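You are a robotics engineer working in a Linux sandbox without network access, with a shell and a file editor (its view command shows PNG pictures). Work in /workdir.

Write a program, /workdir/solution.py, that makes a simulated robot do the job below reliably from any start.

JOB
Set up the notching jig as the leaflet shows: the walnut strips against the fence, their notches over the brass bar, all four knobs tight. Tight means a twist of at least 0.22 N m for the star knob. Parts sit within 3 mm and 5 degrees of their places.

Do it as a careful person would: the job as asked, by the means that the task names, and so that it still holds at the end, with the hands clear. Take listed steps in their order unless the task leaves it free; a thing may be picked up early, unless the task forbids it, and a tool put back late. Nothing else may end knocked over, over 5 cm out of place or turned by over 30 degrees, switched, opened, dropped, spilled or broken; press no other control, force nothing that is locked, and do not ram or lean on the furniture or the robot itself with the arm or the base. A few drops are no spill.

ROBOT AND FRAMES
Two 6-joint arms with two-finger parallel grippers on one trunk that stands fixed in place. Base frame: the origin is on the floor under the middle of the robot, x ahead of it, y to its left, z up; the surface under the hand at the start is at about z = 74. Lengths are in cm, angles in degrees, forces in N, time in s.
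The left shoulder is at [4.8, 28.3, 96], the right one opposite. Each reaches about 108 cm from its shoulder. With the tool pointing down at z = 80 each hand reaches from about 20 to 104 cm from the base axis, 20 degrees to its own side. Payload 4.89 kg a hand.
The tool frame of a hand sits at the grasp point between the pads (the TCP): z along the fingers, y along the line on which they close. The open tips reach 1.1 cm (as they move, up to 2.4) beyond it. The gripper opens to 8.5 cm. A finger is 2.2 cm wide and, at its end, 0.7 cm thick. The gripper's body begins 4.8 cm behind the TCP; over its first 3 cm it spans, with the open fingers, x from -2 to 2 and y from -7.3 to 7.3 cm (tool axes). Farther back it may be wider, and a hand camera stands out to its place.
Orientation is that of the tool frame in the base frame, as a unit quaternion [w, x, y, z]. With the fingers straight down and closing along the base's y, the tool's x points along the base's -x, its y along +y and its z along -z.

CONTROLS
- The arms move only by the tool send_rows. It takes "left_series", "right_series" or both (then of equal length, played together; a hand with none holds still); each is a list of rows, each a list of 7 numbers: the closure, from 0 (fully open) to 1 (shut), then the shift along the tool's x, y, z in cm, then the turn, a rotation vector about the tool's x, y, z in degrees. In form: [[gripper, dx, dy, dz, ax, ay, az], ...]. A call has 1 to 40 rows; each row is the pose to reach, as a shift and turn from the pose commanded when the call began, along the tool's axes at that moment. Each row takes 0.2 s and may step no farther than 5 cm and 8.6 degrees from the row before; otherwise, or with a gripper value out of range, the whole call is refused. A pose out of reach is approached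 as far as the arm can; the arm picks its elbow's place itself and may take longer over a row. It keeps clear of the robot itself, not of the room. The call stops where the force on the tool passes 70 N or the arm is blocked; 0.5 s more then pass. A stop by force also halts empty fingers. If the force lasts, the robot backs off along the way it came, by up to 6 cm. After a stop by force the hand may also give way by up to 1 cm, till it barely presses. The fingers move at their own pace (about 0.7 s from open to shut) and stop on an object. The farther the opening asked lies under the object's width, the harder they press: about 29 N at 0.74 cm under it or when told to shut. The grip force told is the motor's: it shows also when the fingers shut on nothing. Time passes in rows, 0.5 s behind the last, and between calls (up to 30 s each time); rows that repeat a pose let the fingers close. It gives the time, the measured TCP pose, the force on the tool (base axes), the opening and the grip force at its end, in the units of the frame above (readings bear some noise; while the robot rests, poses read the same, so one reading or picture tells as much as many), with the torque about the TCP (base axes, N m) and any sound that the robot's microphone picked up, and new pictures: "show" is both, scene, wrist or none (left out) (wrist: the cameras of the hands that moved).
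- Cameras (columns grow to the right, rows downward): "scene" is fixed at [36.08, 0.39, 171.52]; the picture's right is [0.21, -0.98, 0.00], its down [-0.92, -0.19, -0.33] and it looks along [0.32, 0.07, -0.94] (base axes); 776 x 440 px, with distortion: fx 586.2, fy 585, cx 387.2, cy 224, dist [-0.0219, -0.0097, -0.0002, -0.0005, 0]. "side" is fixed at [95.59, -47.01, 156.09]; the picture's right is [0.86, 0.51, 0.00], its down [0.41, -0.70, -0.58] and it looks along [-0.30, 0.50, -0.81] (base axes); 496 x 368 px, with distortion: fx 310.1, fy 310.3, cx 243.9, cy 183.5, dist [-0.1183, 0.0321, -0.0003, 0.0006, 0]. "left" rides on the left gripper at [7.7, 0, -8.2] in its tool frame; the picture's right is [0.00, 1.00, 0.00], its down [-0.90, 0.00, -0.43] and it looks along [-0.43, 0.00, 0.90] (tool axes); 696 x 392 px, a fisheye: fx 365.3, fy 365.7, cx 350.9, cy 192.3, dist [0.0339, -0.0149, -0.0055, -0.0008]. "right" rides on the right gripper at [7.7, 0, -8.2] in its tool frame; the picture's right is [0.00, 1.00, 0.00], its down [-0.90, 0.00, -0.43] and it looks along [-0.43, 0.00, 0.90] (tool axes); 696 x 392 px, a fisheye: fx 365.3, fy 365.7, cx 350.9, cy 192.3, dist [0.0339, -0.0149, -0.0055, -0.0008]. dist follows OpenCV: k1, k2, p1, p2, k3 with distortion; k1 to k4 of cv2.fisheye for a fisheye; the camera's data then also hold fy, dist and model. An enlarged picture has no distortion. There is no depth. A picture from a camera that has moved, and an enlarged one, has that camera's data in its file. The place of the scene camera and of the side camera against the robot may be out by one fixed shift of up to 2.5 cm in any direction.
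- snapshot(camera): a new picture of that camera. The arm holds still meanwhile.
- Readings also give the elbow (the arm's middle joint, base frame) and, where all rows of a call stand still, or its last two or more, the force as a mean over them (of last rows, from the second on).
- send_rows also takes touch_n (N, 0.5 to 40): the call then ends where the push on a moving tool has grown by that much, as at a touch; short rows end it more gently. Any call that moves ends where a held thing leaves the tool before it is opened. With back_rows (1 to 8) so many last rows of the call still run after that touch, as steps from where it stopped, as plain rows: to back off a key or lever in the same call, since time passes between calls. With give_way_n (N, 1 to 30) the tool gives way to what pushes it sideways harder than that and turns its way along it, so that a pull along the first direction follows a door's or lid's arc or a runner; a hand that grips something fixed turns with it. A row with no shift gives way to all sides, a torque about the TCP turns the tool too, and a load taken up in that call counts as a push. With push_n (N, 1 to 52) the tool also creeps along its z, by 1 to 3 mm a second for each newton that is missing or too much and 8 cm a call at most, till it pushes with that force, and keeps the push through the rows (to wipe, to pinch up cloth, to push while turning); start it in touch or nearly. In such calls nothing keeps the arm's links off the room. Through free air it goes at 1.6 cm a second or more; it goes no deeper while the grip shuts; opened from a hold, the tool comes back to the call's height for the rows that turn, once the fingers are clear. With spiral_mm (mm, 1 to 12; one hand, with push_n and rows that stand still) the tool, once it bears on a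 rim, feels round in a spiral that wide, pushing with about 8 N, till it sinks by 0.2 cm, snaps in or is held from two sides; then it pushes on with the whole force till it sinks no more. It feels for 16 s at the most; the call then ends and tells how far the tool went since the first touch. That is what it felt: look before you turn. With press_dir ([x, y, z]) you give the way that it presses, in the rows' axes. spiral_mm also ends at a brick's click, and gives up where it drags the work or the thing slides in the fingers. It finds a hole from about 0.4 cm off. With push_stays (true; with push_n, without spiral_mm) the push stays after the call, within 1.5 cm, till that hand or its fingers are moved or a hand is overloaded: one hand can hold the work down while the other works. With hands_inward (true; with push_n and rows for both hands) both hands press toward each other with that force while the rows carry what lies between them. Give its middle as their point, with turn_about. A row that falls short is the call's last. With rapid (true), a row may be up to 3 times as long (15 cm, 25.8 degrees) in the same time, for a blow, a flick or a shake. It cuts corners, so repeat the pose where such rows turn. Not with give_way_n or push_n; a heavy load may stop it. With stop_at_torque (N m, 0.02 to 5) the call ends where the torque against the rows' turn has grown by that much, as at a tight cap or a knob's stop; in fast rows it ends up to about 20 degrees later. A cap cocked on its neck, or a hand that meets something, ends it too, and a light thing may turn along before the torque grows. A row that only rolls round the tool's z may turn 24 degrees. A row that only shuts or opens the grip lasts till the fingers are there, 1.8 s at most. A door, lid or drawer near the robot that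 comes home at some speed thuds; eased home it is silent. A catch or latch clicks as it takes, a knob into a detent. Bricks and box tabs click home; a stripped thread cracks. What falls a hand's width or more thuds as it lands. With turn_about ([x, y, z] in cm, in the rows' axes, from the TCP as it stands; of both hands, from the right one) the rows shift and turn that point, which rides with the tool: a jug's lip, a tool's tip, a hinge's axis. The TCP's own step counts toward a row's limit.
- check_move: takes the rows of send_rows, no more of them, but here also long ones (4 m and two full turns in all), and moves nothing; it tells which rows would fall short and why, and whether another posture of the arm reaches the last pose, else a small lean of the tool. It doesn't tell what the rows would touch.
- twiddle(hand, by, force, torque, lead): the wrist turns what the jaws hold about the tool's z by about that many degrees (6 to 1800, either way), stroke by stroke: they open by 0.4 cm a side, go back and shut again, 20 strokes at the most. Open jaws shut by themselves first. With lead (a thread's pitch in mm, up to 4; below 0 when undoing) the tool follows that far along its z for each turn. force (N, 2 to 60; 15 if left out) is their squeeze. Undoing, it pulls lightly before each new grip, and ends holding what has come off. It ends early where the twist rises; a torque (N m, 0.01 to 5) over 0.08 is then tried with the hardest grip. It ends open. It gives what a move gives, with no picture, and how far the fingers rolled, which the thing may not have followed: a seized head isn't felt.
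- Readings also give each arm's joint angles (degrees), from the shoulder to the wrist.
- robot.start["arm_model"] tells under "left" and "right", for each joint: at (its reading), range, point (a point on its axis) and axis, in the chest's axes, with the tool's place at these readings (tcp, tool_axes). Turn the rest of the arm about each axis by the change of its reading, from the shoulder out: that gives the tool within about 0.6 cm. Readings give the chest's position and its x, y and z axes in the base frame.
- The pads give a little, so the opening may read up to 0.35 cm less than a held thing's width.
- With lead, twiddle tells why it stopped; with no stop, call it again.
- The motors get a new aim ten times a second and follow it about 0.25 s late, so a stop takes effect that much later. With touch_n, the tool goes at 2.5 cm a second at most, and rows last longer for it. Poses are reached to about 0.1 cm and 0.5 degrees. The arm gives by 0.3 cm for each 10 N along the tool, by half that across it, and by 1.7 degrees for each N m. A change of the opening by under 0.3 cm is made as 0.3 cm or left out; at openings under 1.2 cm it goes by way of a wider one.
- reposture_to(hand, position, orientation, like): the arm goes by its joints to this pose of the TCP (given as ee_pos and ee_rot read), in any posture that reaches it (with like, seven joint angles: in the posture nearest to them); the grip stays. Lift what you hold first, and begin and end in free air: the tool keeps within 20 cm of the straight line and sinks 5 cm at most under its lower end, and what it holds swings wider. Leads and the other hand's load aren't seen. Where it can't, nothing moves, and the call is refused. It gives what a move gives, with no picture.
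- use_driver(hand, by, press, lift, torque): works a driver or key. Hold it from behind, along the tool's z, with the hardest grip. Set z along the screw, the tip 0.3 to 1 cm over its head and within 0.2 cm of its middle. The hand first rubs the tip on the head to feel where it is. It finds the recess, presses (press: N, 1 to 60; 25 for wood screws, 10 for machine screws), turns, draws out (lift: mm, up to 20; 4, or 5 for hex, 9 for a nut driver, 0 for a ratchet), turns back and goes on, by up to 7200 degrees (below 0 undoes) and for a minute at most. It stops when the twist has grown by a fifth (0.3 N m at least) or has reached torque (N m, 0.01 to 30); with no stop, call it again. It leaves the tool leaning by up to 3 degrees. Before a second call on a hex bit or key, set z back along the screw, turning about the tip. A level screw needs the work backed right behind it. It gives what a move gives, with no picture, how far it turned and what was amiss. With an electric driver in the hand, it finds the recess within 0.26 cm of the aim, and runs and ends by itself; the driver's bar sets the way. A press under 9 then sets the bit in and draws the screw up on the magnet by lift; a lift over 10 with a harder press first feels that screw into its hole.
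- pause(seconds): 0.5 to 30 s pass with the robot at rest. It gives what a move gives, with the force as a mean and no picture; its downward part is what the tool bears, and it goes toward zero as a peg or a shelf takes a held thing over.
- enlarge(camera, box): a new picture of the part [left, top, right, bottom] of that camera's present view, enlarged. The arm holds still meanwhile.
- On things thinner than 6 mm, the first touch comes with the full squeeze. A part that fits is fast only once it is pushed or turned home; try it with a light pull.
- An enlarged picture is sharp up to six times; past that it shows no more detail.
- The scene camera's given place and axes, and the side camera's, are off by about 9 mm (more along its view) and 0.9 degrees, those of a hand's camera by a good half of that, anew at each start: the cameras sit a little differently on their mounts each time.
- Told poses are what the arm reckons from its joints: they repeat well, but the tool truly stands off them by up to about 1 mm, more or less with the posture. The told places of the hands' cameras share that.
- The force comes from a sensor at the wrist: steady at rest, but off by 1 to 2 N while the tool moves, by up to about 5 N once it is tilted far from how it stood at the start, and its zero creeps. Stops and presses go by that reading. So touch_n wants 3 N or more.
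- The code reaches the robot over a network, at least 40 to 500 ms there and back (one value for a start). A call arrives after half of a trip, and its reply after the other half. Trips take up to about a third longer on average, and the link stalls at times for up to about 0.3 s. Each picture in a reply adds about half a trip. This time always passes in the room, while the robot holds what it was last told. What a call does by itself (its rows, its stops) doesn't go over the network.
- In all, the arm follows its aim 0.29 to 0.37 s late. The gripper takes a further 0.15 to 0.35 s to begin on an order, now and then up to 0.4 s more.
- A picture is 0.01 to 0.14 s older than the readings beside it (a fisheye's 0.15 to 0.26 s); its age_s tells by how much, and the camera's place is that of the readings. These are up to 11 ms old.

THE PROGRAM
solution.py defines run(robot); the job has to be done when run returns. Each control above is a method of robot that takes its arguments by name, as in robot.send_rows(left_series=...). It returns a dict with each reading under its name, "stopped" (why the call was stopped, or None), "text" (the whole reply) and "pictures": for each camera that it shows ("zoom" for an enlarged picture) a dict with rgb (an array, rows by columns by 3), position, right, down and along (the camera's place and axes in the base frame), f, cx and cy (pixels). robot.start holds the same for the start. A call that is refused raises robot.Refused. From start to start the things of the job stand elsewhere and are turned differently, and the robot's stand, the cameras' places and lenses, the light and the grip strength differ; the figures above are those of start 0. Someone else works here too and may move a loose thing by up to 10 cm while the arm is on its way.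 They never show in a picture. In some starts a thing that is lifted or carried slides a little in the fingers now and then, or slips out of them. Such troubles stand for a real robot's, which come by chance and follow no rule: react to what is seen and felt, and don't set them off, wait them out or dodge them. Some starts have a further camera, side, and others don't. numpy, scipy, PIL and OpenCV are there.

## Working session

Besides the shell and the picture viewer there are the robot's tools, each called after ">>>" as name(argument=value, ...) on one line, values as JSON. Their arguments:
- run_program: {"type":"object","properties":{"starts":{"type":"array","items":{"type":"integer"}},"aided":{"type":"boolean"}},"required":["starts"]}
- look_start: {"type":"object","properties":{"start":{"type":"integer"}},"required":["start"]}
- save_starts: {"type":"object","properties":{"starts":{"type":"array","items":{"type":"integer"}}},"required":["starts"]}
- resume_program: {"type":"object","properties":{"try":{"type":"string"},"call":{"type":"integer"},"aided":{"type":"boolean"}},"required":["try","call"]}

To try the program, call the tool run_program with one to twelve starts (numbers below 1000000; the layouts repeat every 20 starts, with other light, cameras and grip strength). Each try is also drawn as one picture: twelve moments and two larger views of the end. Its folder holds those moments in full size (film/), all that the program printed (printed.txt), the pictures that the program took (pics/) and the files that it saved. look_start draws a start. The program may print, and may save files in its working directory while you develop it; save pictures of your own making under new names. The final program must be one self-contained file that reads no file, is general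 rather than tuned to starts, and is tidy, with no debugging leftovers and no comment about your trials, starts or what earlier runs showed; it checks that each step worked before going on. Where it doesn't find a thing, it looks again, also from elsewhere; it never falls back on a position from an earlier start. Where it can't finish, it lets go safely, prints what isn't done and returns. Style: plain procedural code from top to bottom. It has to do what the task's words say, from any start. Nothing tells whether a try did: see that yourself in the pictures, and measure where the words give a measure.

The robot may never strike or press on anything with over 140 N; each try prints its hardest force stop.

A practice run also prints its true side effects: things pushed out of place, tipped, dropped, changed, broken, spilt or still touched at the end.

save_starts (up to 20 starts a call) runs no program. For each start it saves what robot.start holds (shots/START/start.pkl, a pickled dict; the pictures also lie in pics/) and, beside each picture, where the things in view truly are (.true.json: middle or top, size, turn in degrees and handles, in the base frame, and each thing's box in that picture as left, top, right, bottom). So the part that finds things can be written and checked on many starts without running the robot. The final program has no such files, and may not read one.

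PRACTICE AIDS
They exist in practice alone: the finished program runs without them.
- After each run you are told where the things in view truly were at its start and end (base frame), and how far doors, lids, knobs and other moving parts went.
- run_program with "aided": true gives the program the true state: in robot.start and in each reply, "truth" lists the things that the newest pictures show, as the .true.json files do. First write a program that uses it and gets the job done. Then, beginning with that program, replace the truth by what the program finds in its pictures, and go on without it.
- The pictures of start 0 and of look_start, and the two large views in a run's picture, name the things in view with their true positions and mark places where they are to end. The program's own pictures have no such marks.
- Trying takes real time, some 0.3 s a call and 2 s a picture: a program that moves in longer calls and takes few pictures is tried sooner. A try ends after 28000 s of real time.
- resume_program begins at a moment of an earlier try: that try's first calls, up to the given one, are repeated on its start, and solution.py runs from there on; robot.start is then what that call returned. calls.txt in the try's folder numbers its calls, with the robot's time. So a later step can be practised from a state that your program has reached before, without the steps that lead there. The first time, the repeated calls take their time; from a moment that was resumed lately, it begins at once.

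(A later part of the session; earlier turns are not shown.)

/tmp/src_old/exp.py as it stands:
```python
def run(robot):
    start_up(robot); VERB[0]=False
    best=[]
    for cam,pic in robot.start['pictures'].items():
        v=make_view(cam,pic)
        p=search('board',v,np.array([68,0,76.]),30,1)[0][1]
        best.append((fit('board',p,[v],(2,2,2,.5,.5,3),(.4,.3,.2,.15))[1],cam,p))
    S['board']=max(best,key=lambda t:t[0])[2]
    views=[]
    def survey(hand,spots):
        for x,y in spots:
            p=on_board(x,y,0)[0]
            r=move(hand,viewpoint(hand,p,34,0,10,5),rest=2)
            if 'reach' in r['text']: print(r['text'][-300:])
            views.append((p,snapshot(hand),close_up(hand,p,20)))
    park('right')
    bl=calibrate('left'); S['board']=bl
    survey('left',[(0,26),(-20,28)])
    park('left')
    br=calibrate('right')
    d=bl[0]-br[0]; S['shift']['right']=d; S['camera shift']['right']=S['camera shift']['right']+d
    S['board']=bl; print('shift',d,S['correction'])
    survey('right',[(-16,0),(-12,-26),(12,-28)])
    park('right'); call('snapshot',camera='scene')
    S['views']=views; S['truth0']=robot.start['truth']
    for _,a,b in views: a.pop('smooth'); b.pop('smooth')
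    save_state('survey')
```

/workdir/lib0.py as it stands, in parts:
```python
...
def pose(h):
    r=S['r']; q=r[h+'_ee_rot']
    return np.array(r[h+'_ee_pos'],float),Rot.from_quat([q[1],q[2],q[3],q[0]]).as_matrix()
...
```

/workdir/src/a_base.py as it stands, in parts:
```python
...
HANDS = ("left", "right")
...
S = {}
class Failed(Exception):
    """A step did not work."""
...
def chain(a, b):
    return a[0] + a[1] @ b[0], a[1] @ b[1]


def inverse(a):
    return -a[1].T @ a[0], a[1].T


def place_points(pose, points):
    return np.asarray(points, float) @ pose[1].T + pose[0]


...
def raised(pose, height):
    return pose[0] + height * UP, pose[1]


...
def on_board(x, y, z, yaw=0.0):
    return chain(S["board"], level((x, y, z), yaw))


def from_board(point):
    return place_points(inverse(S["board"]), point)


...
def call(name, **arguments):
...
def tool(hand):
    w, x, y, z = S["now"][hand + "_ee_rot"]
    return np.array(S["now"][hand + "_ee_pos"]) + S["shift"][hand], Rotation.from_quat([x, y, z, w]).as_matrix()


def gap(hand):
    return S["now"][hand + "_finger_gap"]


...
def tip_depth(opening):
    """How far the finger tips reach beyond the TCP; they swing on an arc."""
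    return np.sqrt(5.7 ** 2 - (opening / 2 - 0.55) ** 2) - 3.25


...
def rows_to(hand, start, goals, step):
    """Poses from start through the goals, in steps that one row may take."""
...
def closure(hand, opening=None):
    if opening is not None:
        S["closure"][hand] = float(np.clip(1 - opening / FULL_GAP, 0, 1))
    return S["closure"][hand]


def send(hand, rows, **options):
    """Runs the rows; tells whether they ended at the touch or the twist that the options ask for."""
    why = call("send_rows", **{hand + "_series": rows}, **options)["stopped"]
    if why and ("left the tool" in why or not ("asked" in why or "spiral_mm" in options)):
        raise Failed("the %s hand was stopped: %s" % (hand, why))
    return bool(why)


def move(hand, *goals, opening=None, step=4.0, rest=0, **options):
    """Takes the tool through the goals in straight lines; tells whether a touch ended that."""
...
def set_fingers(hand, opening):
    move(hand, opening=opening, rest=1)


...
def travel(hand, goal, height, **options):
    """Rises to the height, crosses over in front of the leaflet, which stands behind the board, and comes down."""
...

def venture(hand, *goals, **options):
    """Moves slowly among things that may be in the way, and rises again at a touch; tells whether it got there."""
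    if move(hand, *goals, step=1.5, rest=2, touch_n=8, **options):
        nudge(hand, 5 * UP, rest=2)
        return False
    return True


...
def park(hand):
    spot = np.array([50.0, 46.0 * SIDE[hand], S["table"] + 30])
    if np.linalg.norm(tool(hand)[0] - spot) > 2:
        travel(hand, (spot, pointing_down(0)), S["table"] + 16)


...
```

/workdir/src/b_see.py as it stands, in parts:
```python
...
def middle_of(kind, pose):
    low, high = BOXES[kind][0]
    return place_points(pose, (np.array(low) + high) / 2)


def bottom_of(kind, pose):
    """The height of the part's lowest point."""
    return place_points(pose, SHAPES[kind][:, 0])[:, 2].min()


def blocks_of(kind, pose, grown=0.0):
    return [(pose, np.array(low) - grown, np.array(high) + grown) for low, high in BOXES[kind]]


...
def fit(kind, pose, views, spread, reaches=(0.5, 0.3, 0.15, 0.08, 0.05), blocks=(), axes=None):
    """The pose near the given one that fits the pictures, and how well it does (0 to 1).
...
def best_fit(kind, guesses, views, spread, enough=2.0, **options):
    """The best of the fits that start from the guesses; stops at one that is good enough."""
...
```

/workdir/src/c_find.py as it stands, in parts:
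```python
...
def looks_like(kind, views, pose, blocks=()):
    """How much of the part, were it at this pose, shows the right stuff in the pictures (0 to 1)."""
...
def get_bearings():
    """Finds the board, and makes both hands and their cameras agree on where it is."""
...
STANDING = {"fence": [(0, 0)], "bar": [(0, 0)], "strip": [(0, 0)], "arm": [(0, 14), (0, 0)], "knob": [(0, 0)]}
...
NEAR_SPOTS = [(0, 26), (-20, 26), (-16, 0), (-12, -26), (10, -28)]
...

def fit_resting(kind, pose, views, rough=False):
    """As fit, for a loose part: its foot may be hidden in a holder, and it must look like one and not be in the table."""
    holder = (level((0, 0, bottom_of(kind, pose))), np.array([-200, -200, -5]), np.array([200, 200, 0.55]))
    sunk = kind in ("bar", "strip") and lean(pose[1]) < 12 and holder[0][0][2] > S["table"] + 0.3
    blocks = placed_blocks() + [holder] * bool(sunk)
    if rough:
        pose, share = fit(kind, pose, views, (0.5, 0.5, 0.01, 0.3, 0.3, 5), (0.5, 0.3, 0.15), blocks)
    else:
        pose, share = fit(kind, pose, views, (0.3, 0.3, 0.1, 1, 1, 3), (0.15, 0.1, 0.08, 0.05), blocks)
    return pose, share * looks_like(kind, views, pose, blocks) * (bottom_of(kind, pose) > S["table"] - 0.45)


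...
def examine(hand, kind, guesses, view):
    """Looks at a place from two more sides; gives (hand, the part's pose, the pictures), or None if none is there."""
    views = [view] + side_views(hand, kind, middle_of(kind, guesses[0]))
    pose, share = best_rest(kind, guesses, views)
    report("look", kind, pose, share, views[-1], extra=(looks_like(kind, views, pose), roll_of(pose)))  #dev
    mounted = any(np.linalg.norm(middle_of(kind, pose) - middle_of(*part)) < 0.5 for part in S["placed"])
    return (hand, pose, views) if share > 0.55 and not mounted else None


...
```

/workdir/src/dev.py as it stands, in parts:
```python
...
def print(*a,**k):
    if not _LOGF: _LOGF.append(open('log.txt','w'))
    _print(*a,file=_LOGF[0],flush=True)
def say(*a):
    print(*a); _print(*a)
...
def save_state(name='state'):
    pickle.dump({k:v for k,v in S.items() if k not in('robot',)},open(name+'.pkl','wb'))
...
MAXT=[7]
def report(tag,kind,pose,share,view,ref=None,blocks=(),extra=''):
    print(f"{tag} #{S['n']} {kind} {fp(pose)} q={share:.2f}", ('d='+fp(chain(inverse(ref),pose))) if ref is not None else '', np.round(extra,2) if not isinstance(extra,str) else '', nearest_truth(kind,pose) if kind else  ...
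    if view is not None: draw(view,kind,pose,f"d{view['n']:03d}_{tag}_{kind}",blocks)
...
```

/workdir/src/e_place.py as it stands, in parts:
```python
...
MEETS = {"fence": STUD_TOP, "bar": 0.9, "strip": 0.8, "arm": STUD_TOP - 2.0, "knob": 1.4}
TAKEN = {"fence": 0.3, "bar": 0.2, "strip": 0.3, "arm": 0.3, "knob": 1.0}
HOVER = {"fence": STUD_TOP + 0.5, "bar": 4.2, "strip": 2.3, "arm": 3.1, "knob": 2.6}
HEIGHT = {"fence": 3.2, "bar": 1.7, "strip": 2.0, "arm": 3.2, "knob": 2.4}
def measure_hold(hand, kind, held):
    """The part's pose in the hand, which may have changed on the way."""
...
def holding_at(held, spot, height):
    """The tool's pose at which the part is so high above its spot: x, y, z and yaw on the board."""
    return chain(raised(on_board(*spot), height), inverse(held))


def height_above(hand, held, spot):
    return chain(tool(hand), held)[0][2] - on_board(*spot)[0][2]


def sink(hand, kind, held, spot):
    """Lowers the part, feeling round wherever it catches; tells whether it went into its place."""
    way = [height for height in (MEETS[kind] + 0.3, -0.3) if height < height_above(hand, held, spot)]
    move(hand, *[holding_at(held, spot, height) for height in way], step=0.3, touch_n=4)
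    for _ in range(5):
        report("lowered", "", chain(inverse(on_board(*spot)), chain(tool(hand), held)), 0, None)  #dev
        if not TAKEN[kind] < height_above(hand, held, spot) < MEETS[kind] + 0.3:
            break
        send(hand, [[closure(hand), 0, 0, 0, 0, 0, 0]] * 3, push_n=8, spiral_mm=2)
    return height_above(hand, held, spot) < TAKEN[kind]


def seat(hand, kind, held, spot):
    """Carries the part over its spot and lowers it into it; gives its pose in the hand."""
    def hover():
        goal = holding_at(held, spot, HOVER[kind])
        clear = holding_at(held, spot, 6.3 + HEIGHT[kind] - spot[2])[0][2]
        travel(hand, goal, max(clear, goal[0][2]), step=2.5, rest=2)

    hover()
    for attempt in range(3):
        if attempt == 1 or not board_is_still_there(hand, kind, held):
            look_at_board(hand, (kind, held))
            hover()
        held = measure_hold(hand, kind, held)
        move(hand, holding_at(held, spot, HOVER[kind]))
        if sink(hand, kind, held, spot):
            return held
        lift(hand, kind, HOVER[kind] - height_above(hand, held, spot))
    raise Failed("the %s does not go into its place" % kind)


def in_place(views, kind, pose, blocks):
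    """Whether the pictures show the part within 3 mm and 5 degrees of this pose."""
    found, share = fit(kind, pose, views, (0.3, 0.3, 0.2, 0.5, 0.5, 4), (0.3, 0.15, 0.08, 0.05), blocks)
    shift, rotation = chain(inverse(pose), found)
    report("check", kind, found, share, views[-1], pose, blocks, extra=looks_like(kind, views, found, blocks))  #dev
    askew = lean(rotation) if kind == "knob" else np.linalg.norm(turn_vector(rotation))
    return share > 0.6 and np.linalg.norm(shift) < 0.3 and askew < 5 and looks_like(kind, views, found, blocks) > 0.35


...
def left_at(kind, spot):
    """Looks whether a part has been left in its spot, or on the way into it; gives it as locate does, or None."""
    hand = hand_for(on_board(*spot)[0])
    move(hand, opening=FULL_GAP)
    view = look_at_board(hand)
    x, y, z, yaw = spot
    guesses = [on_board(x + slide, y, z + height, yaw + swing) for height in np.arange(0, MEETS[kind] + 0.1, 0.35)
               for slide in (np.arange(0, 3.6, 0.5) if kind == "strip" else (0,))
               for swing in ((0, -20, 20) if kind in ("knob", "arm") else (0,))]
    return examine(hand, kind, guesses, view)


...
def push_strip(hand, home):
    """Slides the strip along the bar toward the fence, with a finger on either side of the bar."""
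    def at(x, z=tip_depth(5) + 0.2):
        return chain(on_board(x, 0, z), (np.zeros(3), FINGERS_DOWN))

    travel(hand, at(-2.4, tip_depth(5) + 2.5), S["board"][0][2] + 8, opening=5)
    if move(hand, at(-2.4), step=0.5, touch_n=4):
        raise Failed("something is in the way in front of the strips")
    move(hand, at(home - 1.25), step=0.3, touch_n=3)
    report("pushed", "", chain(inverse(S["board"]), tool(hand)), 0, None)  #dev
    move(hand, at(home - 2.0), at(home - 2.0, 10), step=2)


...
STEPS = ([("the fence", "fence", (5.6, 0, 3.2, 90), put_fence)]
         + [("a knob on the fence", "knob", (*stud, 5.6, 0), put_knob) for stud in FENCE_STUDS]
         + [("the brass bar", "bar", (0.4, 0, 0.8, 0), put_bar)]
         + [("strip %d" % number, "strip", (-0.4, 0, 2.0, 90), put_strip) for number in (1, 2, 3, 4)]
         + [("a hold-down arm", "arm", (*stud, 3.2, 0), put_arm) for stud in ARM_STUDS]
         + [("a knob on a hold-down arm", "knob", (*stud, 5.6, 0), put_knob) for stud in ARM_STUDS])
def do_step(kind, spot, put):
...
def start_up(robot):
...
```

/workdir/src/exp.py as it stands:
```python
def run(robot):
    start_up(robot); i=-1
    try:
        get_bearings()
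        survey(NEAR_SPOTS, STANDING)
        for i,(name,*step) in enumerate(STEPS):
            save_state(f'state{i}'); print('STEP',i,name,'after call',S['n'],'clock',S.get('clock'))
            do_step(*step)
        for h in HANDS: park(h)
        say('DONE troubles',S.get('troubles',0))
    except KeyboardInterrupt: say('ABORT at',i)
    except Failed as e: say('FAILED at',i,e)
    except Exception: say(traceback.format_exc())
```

```bash
cd /workdir; cp -r src src_v27; python3 - <<'EOF'
import re
def sub(f,a,b):
    s=open(f).read(); assert s.count(a)==1,(f,a,s.count(a)); open(f,'w').write(s.replace(a,b))
c='src/c_find.py'; e='src/e_place.py'; d='src/d_pick.py'
sub(c,'''def fit_resting(kind, pose, views, rough=False):
    """As fit, for a loose part: its foot may be hidden in a holder, and it must look like one and not be in the table."""
''','''def is_free(kind, pose):
    """Whether a part at this pose is neither in the table nor in a part that is placed."""
    inside = [np.all((low < local) & (local < high)) for part in S["placed"]
              for frame, low, high in blocks_of(*part, -0.1)
              for local in [place_points(inverse(frame), middle_of(kind, pose))]]
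    return bottom_of(kind, pose) > S["table"] - 0.45 and not any(inside)


def fit_resting(kind, pose, views, rough=False):
    """As fit, for a loose part: its foot may be hidden in a holder, and it must show the right stuff."""
''')
sub(c,'''looks_like(kind, views, pose, blocks) * (bottom_of(kind, pose) > S["table"] - 0.45)''','''looks_like(kind, views, pose, blocks) * is_free(kind, pose)''')
sub(c,'''    mounted = any(np.linalg.norm(middle_of(kind, pose) - middle_of(*part)) < 0.5 for part in S["placed"])
    return (hand, pose, views) if share > 0.55 and not mounted else None''','''    return (hand, pose, views) if share > 0.55 else None''')
sub(e,'''TAKEN = {"fence": 0.3, "bar": 0.2, "strip": 0.3, "arm": 0.3, "knob": 1.0}''','''TAKEN = {"fence": 0.45, "bar": 0.5, "strip": 0.35, "arm": 0.45, "knob": 1.0}''')
sub(e,'''    for _ in range(5):
        report("lowered", "", chain(inverse(on_board(*spot)), chain(tool(hand), held)), 0, None)  #dev
        if not TAKEN[kind] < height_above(hand, held, spot) < MEETS[kind] + 0.3:
            break
        send(hand, [[closure(hand), 0, 0, 0, 0, 0, 0]] * 3, push_n=8, spiral_mm=2)
    return''','''    for feeling in [{}] + [{"spiral_mm": 2}] * 4:
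        report("lowered", "", chain(inverse(on_board(*spot)), chain(tool(hand), held)), 0, None)  #dev
        height = height_above(hand, held, spot)
        if not TAKEN[kind] < height < MEETS[kind] + 0.3:
            break
        send(hand, [[closure(hand), 0, 0, 0, 0, 0, 0]] * 3, push_n=8, **feeling)
        if feeling and height_above(hand, held, spot) > height - 0.15:
            break
    return''')
sub(e,'''def seat(hand, kind, held, spot):
    """Carries the part over its spot and lowers it into it; gives its pose in the hand."""
''','''def seat(hand, kind, gripped, spot):
    """Carries the part over its spot and lowers it into it; takes and gives its pose in the hand."""
''')
sub(e,'''    hover()
    for attempt in range(3):''','''    held = gripped
    hover()
    for attempt in range(3):''')
sub(e,'''        held = measure_hold(hand, kind, held)
''','''        held = measure_hold(hand, kind, gripped)
''')
sub(e,'''    found, share = fit(kind, pose, views, (0.3, 0.3, 0.2, 0.5, 0.5, 4), (0.3, 0.15, 0.08, 0.05), blocks)
''','''    guesses = [pose, raised(pose, 0.5)] + [(pose[0] - back * S["board"][1][:, 0], pose[1]) for back in (0.4, 0.8)]
    found, share = best_fit(kind, guesses, views, (0.3, 0.3, 0.2, 0.5, 0.5, 4), 0.85,
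                            reaches=(0.3, 0.15, 0.08, 0.05), blocks=blocks)
''')
sub(e,'return share > 0.6 and np.linalg','return share > 0.68 and np.linalg')
sub(e,'np.arange(0, 3.6, 0.5) if kind','np.arange(-1, 3.6, 0.5) if kind')
sub(e,'''    travel(hand, at(-2.4, tip_depth(5) + 2.5), S["board"][0][2] + 8, opening=5)
    if move(hand, at(-2.4), step=0.5, touch_n=4):
        raise Failed("something is in the way in front of the strips")
    move(hand, at(home - 1.25), step=0.3, touch_n=3)
    report("pushed", "", chain(inverse(S["board"]), tool(hand)), 0, None)  #dev
    move(hand, at(home - 2.0), at(home - 2.0, 10), step=2)
''','''    travel(hand, at(-3.2, tip_depth(5) + 2.5), S["board"][0][2] + 8, opening=5)
    if not feel_way(hand, at(-3.2), 0.5, step=0.5, touch_n=4):
        raise Failed("something is in the way in front of the strips")
    feel_way(hand, at(home - 1.25), 0.3, step=0.3, touch_n=3)
    report("pushed", "", chain(inverse(S["board"]), tool(hand)), 0, None)  #dev
    back = from_board(tool(hand)[0])[0] - 0.6
    move(hand, at(back), at(back, 10), step=2)
''')
sub('src/a_base.py','''def venture(hand''','''def feel_way(hand, goal, near, **options):
    """Goes on after a touch on the way, unless that proves firm; tells whether the tool came near the goal."""
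    left = np.inf
    while move(hand, goal, **options):
        before, left = left, np.linalg.norm(goal[0] - tool(hand)[0])
        if left < near or left > before - 0.25:
            return left < near
    return True


def venture(hand''')
EOF
grep -n "pushed" runs/02[57]*/log.txt | awk '{print $3,$4,$5,$6,$7}' | head -40 | tr '\n' ';'
```

```text
[ 1.71 -0.05 2.33] y0.04;[ 1.02 -0.03 2.33] y-0.29;[ 0.31 -0.03 2.33] y-0.04;[-0.41 -0.01 2.24] y-0.14 t[;[1.66 0.05 2.22] y-0.14 t[;[0.98 0.01 2.34] y-0.09 t[;[ 0.27 -0.05 2.32] y-0.00;[-0.41 -0.03 2.34] y0.13 t[;[1.68 0.03 2.32] y0.35 t[;[ 1. -0.02 2.29] y-0.27;[0.31 0.04 2.26] y0.31 t[;[-0.41 -0. 2.22] y-0.17 t[;[1.77 0.04 2.26] y0.16 t[;[1.07 0.01 2.3 ] y0.24;[0.36 0.09 2.28] y-0.18 t[;[-0.31 -0.02 2.26] y0.03 t[;[1.75 0.05 2.29] y0.25 t[;[1.07 0.01 2.41] y0.01 t[;[ 0.34 -0.02 2.32] y0.34;[-0.35 -0.01 2.26] y-0.07 t[;[ 1.72 -0.03 2.29] y0.06;[0.99 0.01 2.26] y-0.17 t[;[ 0.29 -0.02 2.29] y-0.07;[-0.42 -0. 2.3 ] y-0.29;[1.78 0.02 2.25] y-0.10 t[;[ 1.73 -0.04 2.35] y-0.08;[ 1.08 -0.04 2.35] y0.27;[ 0.38 -0.01 2.29] y-0.09;[-0.32 -0.06 2.43] y-0.06 t[;[-1.76 0.05 2.3 ] y0.05;[ 1.72 -0.03 2.31] y0.02;[ 0.98 -0.01 2.2 ];[0.34 0.04 2.33] y0.38 t[;[-0.36 0.01 2.27] y-0.18 t[;[1.68 0.02 2.31] y-0.37 t[;[1. 0.01 2.29] y-0.03 t[;[0.29 0.02 2.31] y0.10 t[;[-0.42 0. 2.25] y-0.02 t[;
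```

```bash
cd /workdir; diff -rq src src_v27; grep -n "def feel_way" -A 10 src/a_base.py; grep -n "def push_strip" -A 16 src/e_place.py; cat mk.sh; cat src/exp_drop.py.txt
```

```text
Files src/a_base.py and src_v27/a_base.py differ
Files src/c_find.py and src_v27/c_find.py differ
Files src/e_place.py and src_v27/e_place.py differ
212:def feel_way(hand, goal, near, **options):
213-    """Goes on after a touch on the way, unless that proves firm; tells whether the tool came near the goal."""
214-    left = np.inf
215-    while move(hand, goal, **options):
216-        before, left = left, np.linalg.norm(goal[0] - tool(hand)[0])
217-        if left < near or left > before - 0.25:
218-            return left < near
219-    return True
220-
221-
222-def venture(hand, *goals, **options):
230:def push_strip(hand, home):
231-    """Slides the strip along the bar toward the fence, with a finger on either side of the bar."""
232-    def at(x, z=tip_depth(5) + 0.2):
233-        return chain(on_board(x, 0, z), (np.zeros(3), FINGERS_DOWN))
234-
235-    travel(hand, at(-3.2, tip_depth(5) + 2.5), S["board"][0][2] + 8, opening=5)
236-    if not feel_way(hand, at(-3.2), 0.5, step=0.5, touch_n=4):
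237-        raise Failed("something is in the way in front of the strips")
238-    feel_way(hand, at(home - 1.25), 0.3, step=0.3, touch_n=3)
239-    report("pushed", "", chain(inverse(S["board"]), tool(hand)), 0, None)  #dev
240-    back = from_board(tool(hand)[0])[0] - 0.6
241-    move(hand, at(back), at(back, 10), step=2)
242-
243-
244-def put_strip(spot, found):
245-    """Sets the strip on the bar where there is room for the fingers, and pushes it up to those before it."""
246-    if is_taken("strip", found, spot, 4):
cat src/[a-z]_*.py src/dev.py src/exp.py > solution.py; python3 -m py_compile solution.py
def run(robot):
    start_up(robot); VERB[0]=False
    cases=[]
    try:
        seed=int(abs(robot.start['left_ee_pos'][0]*1000+robot.start['right_ee_pos'][1]*100))+1
        rng=np.random.default_rng(seed)
        get_bearings()
        T=[t for t in robot.start['truth'] if true_pose(t)[0]]
        out=[]
        def record(hand,kind,near):
            v=overview(hand,near)
            c=[u for u in S['truth'] if true_pose(u)[0]==kind]
            if not c: return None
            u=min(c,key=lambda u:np.linalg.norm(np.array(u['centre'])-near))
            p=np.array(u['centre'],float)+rng.uniform(-.3,.3,3); vs=[v]
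            for yaw in (-50,50):
                move(hand,viewpoint(hand,p,16+0.7*RADIUS[kind],yaw,0,5),rest=2)
                vs.append(close_up(hand,p,RADIUS[kind]+1))
            for w in vs: w.pop('smooth')
            cases.append((kind,hand,near,u,vs))
            return u
        for t in T:
            kind=true_pose(t)[0]
            if kind=='board': continue
            hand=hand_for(np.array(t['centre']))
            t=record(hand,kind,np.array(t['centre'],float))
            for rep in range(2):
                if not t: break
                pose=true_pose(t)[1]
                hand=hand_for(pose[0])
                mid=wrist_middle(hand,pose[0])
                names=[(pose[0],pose[1]@turn_z(a)) for a in range(0,360,SYMMETRY[kind])]
                named=min(names,key=lambda p:abs(wrap(heading(p[1])-mid)))
                if abs(wrap(heading(named[1])-mid))>171: break
                grip=grip_pose(kind,named,GRIP_OFFSETS[kind][0])
                try:
                    travel(hand,backed_off(grip,4),87,opening=OPENING[kind]); move(hand,grip,step=1,touch_n=5); set_fingers(hand,0)
                    move(hand,backed_off(tool(hand),rng.uniform(4,7)),step=1.5)
                    if rep or kind!='strip': move(hand,(tool(hand)[0],tool(hand)[1]@turn(rng.uniform(-30,30),0,0)))
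                    set_fingers(hand,WIDTH[kind]+0.3)
                except Failed as e: pass
                t=record(hand,kind,pose[0])
                if not t: out.append(kind+' lost'); break
                out.append(f"{kind[0]}{t['tilt']}")
                if t['tilt']>(22 if kind=='arm' else 3): break
        say(' '.join(out))
    except KeyboardInterrupt: say('ABORT')
    except Failed as e: say('FAILED',e,out)
    except Exception: say(traceback.format_exc())
    S['cases']=cases; save_state('cases')
```

```bash
cd /workdir; cat > src/exp_dropfull.py.txt <<'EOF'
_seat=seat
DROP={'rng':None,'todo':{}}
def seat(hand,kind,gripped,spot):
    if DROP['todo'].get(kind,0)>0:
        DROP['todo'][kind]-=1; rng=DROP['rng']
        goal=holding_at(gripped,spot,HOVER[kind]); z=max(holding_at(gripped,spot,6.3+HEIGHT[kind]-spot[2])[0][2],goal[0][2])
        a=tool(hand); f=rng.choice([0,rng.uniform(0,1)],p=[.3,.7])
        top=(np.array([*a[0][:2],z if f else a[0][2]+rng.uniform(0,z-a[0][2])]),a[1])
        way=rows_to(hand,top,[(np.array([*goal[0][:2],z]),goal[1])],1.0)
        move(hand,top,*([way[int(f*(len(way)-1))]] if f else []),step=2.5)
        print('DROPPING',kind,round(f,2))
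        set_fingers(hand,gap(hand)+0.5); call('pause',seconds=1); set_fingers(hand,0)
        raise Failed('dropped on purpose')
    return _seat(hand,kind,gripped,spot)
def run(robot):
    start_up(robot); i=-1; MAXT[0]=14
    DROP['rng']=np.random.default_rng(int(abs(robot.start['left_ee_pos'][0]*1000+robot.start['right_ee_pos'][1]*100))+1)
    try:
        get_bearings()
        survey(NEAR_SPOTS, STANDING)
        for i,(name,*step) in enumerate(STEPS):
            save_state(f'state{i}'); print('STEP',i,name,'after call',S['n'],'clock',S.get('clock'))
            DROP['todo']={step[0]:int(i in DROPS)}
            do_step(*step)
        for h in HANDS: park(h)
        say('DONE troubles',S.get('troubles',0))
    except KeyboardInterrupt: say('ABORT at',i)
    except Failed as e: say('FAILED at',i,e)
    except Exception: say(traceback.format_exc())
DROPS=(1,2,3,5,8,10)
EOF
cp src/exp_dropfull.py.txt src/exp.py; sh mk.sh && echo ok
```

```text
ok
```

>>> run_program(starts=[160,161,162,163], aided=true)

```text
start 160: the program ran to its end; ended at 1424 s after 546 calls; force stops 0; side effects: none; picture: runs/028_start160/film.png
truly, at the start (base frame, cm): notching board middle [69.5, 2.9, 77.3], turned -90.0 degrees; pine fence middle [54.9, 3.2, 75.6], turned -93.0 degrees; brass index bar middle [48.7, 25.8, 74.8], turned 139.0 degrees; walnut strip middle [69.5, 34.2, 75.7], turned 0.0 degrees; walnut strip middle [69.5, 30.6, 75.7], turned 0.0 degrees; walnut strip middle [69.5, 27.0, 75.7], turned 0.0 degrees; walnut strip middle [69.5, 23.4, 75.7], turned 0.0 degrees; hold-down arm middle [61.8, -24.4, 75.6], turned -147.0 degrees; hold-down arm middle [47.9, -10.2, 74.8], turned 14.0 degrees; star knob middle [83.5, -22.6, 75.2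], turned -47.0 degrees; star knob middle [71.6, -22.5, 75.2], turned -89.0 degrees; star knob middle [77.0, -16.4, 75.2], turned 82.0 degrees; star knob middle [85.7, -30.7, 75.2], turned 58.0 degrees; corner peg middle [61.7, -53.0, 76.2], turned -90.0 degrees; corner peg middle [66.2, -53.0, 76.2], turned -90.0 degrees
truly, at the end (base frame, cm): notching board middle [69.5, 2.9, 77.3], turned -90.0 degrees; pine fence middle [75.0, 2.9, 77.6], turned -90.0 degrees; brass index bar middle [69.9, 2.9, 76.0], turned -90.0 degrees; walnut strip middle [72.6, 2.9, 77.0], turned -90.0 degrees; walnut strip middle [71.8, 24.4, 77.9], turned -52.0 degrees; walnut strip middle [69.5, 27.0, 75.7], turned 0.0 degrees; walnut strip middle [69.5, 23.4, 75.7], turned 0.0 degrees; hold-down arm middle [61.8, -24.4, 75.6], turned -147.0 degrees; hold-down arm middle [47.9, -10.2, 74.8], turned 14.0 degrees; star knob middle [75.1, 14.1, 80.4], turned -66.0 degrees; star knob middle [71.0, -14.7, 75.9], turned 78.0 degrees; star knob middle [75.1, -8.3, 80.4], turned 34.0 degrees; star knob middle [85.7, -30.7, 75.2], turned 58.0 degrees; leaflet middle [96.0, 3.6, 87.3], turned -88.0 degrees
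FAILED at 5 six attempts came to nothing

start 161: the program ran to its end; ended at 1080 s after 447 calls; force stops 0; side effects: notch knob0 is still touched; picture: runs/028_start161/film.png
truly, at the start (base frame, cm): notching board middle [65.5, 7.8, 77.3], turned -90.0 degrees; pine fence middle [50.5, 8.8, 75.6], turned -93.0 degrees; brass index bar middle [43.5, 23.1, 74.8], turned 155.0 degrees; walnut strip middle [64.5, 39.2, 75.7], turned 0.0 degrees; walnut strip middle [64.5, 35.6, 75.7], turned 0.0 degrees; walnut strip middle [64.5, 32.0, 75.7], turned 0.0 degrees; walnut strip middle [64.5, 28.4, 75.7], turned 0.0 degrees; hold-down arm middle [48.7, -11.5, 74.8], turned -76.0 degrees; hold-down arm middle [50.6, -20.9, 74.8], turned -95.0 degrees; star knob middle [64.0, -14.6, 75.2], turned -99.0 degrees; star knob middle [71.6, -25.5, 75.2], turned -60.0 degrees; star knob middle [76.0, -13.7, 75.2], turned -15.0 degrees; star knob middle [89.7, -17.1, 75.2], turned 173.0 degrees; corner peg middle [70.2, -48.0, 76.2], turned -90.0 degrees; corner peg middle [65.7, -48.0, 76.2], turned -90.0 degrees; corner peg middle [61.2, -48.0, 76.2], turned -90.0 degrees
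truly, at the end (base frame, cm): notching board middle [65.4, 7.7, 77.3], turned -90.0 degrees; pine fence middle [71.0, 7.7, 77.6], turned -90.0 degrees; brass index bar middle [65.9, 7.7, 76.0], turned -90.0 degrees; walnut strip middle [64.5, 39.2, 75.7], turned 0.0 degrees; walnut strip middle [65.0, 7.7, 77.0], turned -90.0 degrees; walnut strip middle [64.5, 32.0, 75.7], turned 0.0 degrees; walnut strip middle [64.5, 28.4, 75.7], turned 0.0 degrees; hold-down arm middle [48.7, -11.5, 74.8], turned -76.0 degrees; hold-down arm middle [50.6, -20.9, 74.8], turned -95.0 degrees; star knob middle [62.7, 5.2, 77.2], turned -91.0 degrees; star knob middle [71.6, -25.5, 75.2], turned -60.0 degrees; star knob middle [71.0, -3.5, 80.4], turned -17.0 degrees; star knob middle [71.1, 18.9, 80.4], turned 27.0 degrees; leaflet middle [88.2, 19.0, 87.3], turned -88.0 degrees
FAILED at 4 six attempts came to nothing

start 162: the program ran to its end; ended at 1270 s after 597 calls; force stops 0; side effects: notch strip0 is still touched; picture: runs/028_start162/film.png
truly, at the start (base frame, cm): notching board middle [65.5, -12.2, 77.3], turned -90.0 degrees; pine fence middle [50.6, -15.4, 75.6], turned -81.0 degrees; brass index bar middle [41.3, 7.6, 74.8], turned -130.0 degrees; walnut strip middle [64.5, 19.2, 75.7], turned 0.0 degrees; walnut strip middle [64.5, 15.6, 75.7], turned 0.0 degrees; walnut strip middle [64.5, 12.0, 75.7], turned 0.0 degrees; walnut strip middle [64.5, 8.4, 75.7], turned 0.0 degrees; hold-down arm middle [57.6, -41.0, 75.6], turned -38.0 degrees; hold-down arm middle [48.8, -37.2, 74.8], turned -28.0 degrees; star knob middle [68.5, -37.9, 75.2], turned -96.0 degrees; star knob middle [66.6, -44.8, 75.2], turned 99.0 degrees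; star knob middle [72.3, -32.2, 75.2], turned 83.0 degrees; star knob middle [82.8, -40.1, 75.2], turned 144.0 degrees; corner peg middle [56.7, -68.0, 76.2], turned -90.0 degrees; corner peg middle [61.2, -68.0, 76.2], turned -90.0 degrees; corner peg middle [65.7, -68.0, 76.2], turned -90.0 degrees
truly, at the end (base frame, cm): notching board middle [65.4, -12.2, 77.3], turned -90.0 degrees; pine fence middle [71.0, -12.1, 77.6], turned -90.0 degrees; brass index bar middle [65.7, -12.2, 76.0], turned -90.0 degrees; walnut strip middle [64.9, -12.2, 79.4], turned -90.0 degrees; walnut strip middle [64.5, 15.6, 75.7], turned 0.0 degrees; walnut strip middle [64.5, 12.1, 75.7], turned 0.0 degrees; walnut strip middle [64.5, 8.4, 75.7], turned 0.0 degrees; hold-down arm middle [57.6, -41.0, 75.6], turned -38.0 degrees; hold-down arm middle [48.8, -37.2, 74.8], turned -28.0 degrees; star knob middle [66.9, -3.1, 77.7], turned 0.0 degrees; star knob middle [70.9, -23.4, 80.4], turned -33.0 degrees; star knob middle [90.3, -34.5, 75.5], turned -92.0 degrees; star knob middle [71.0, -1.0, 80.4], turned 105.0 degrees; leaflet middle [87.8, -11.0, 87.3], turned -91.0 degrees; corner peg middle [56.7, -68.0, 76.2], turned -90.0 degrees; corner peg middle [61.2, -68.0, 76.2], turned -90.0 degrees
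FAILED at 4 six attempts came to nothing

start 163: the program ran to its end; ended at 1308 s after 501 calls; force stops 0; side effects: none; picture: runs/028_start163/film.png
truly, at the start (base frame, cm): notching board middle [75.5, -12.2, 77.3], turned -90.0 degrees; pine fence middle [58.3, -11.9, 75.6], turned -73.0 degrees; brass index bar middle [57.5, 13.3, 75.5], turned 0.0 degrees; walnut strip middle [78.7, 21.8, 75.0], turned 0.0 degrees; walnut strip middle [74.5, 15.6, 75.7], turned 0.0 degrees; walnut strip middle [74.5, 12.0, 75.7], turned 0.0 degrees; walnut strip middle [74.5, 8.4, 75.7], turned 0.0 degrees; hold-down arm middle [62.7, -34.8, 74.8], turned -123.0 degrees; hold-down arm middle [53.5, -39.5, 74.8], turned 1.0 degrees; star knob middle [74.9, -34.9, 75.2], turned -78.0 degrees; star knob middle [75.2, -44.7, 75.2], turned -93.0 degrees; star knob middle [81.7, -33.4, 75.2], turned -101.0 degrees; star knob middle [86.7, -42.6, 75.2], turned 10.0 degrees; leaflet middle [96.8, -17.1, 87.3], turned -95.0 degrees; corner peg middle [66.7, -68.0, 76.2], turned -90.0 degrees
truly, at the end (base frame, cm): notching board middle [75.4, -12.3, 77.3], turned -90.0 degrees; pine fence middle [81.0, -12.3, 77.6], turned 90.0 degrees; brass index bar middle [75.8, -12.3, 76.0], turned -90.0 degrees; walnut strip middle [78.7, 21.8, 75.0], turned 0.0 degrees; walnut strip middle [74.5, 15.6, 75.7], turned 0.0 degrees; walnut strip middle [76.7, 6.0, 75.3], turned -11.0 degrees; walnut strip middle [78.6, -12.3, 77.0], turned -90.0 degrees; hold-down arm middle [62.7, -34.8, 74.8], turned -123.0 degrees; hold-down arm middle [53.5, -39.5, 74.8], turned 1.0 degrees; star knob middle [80.7, -7.6, 80.4], turned -68.0 degrees; star knob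 middle [81.1, -1.1, 80.4], turned -16.0 degrees; star knob middle [88.6, -39.3, 75.5], turned -26.0 degrees; star knob middle [81.0, -23.5, 80.4], turned 27.0 degrees; leaflet middle [96.8, -17.1, 87.3], turned -95.0 degrees
FAILED at 5 six attempts came to nothing
```

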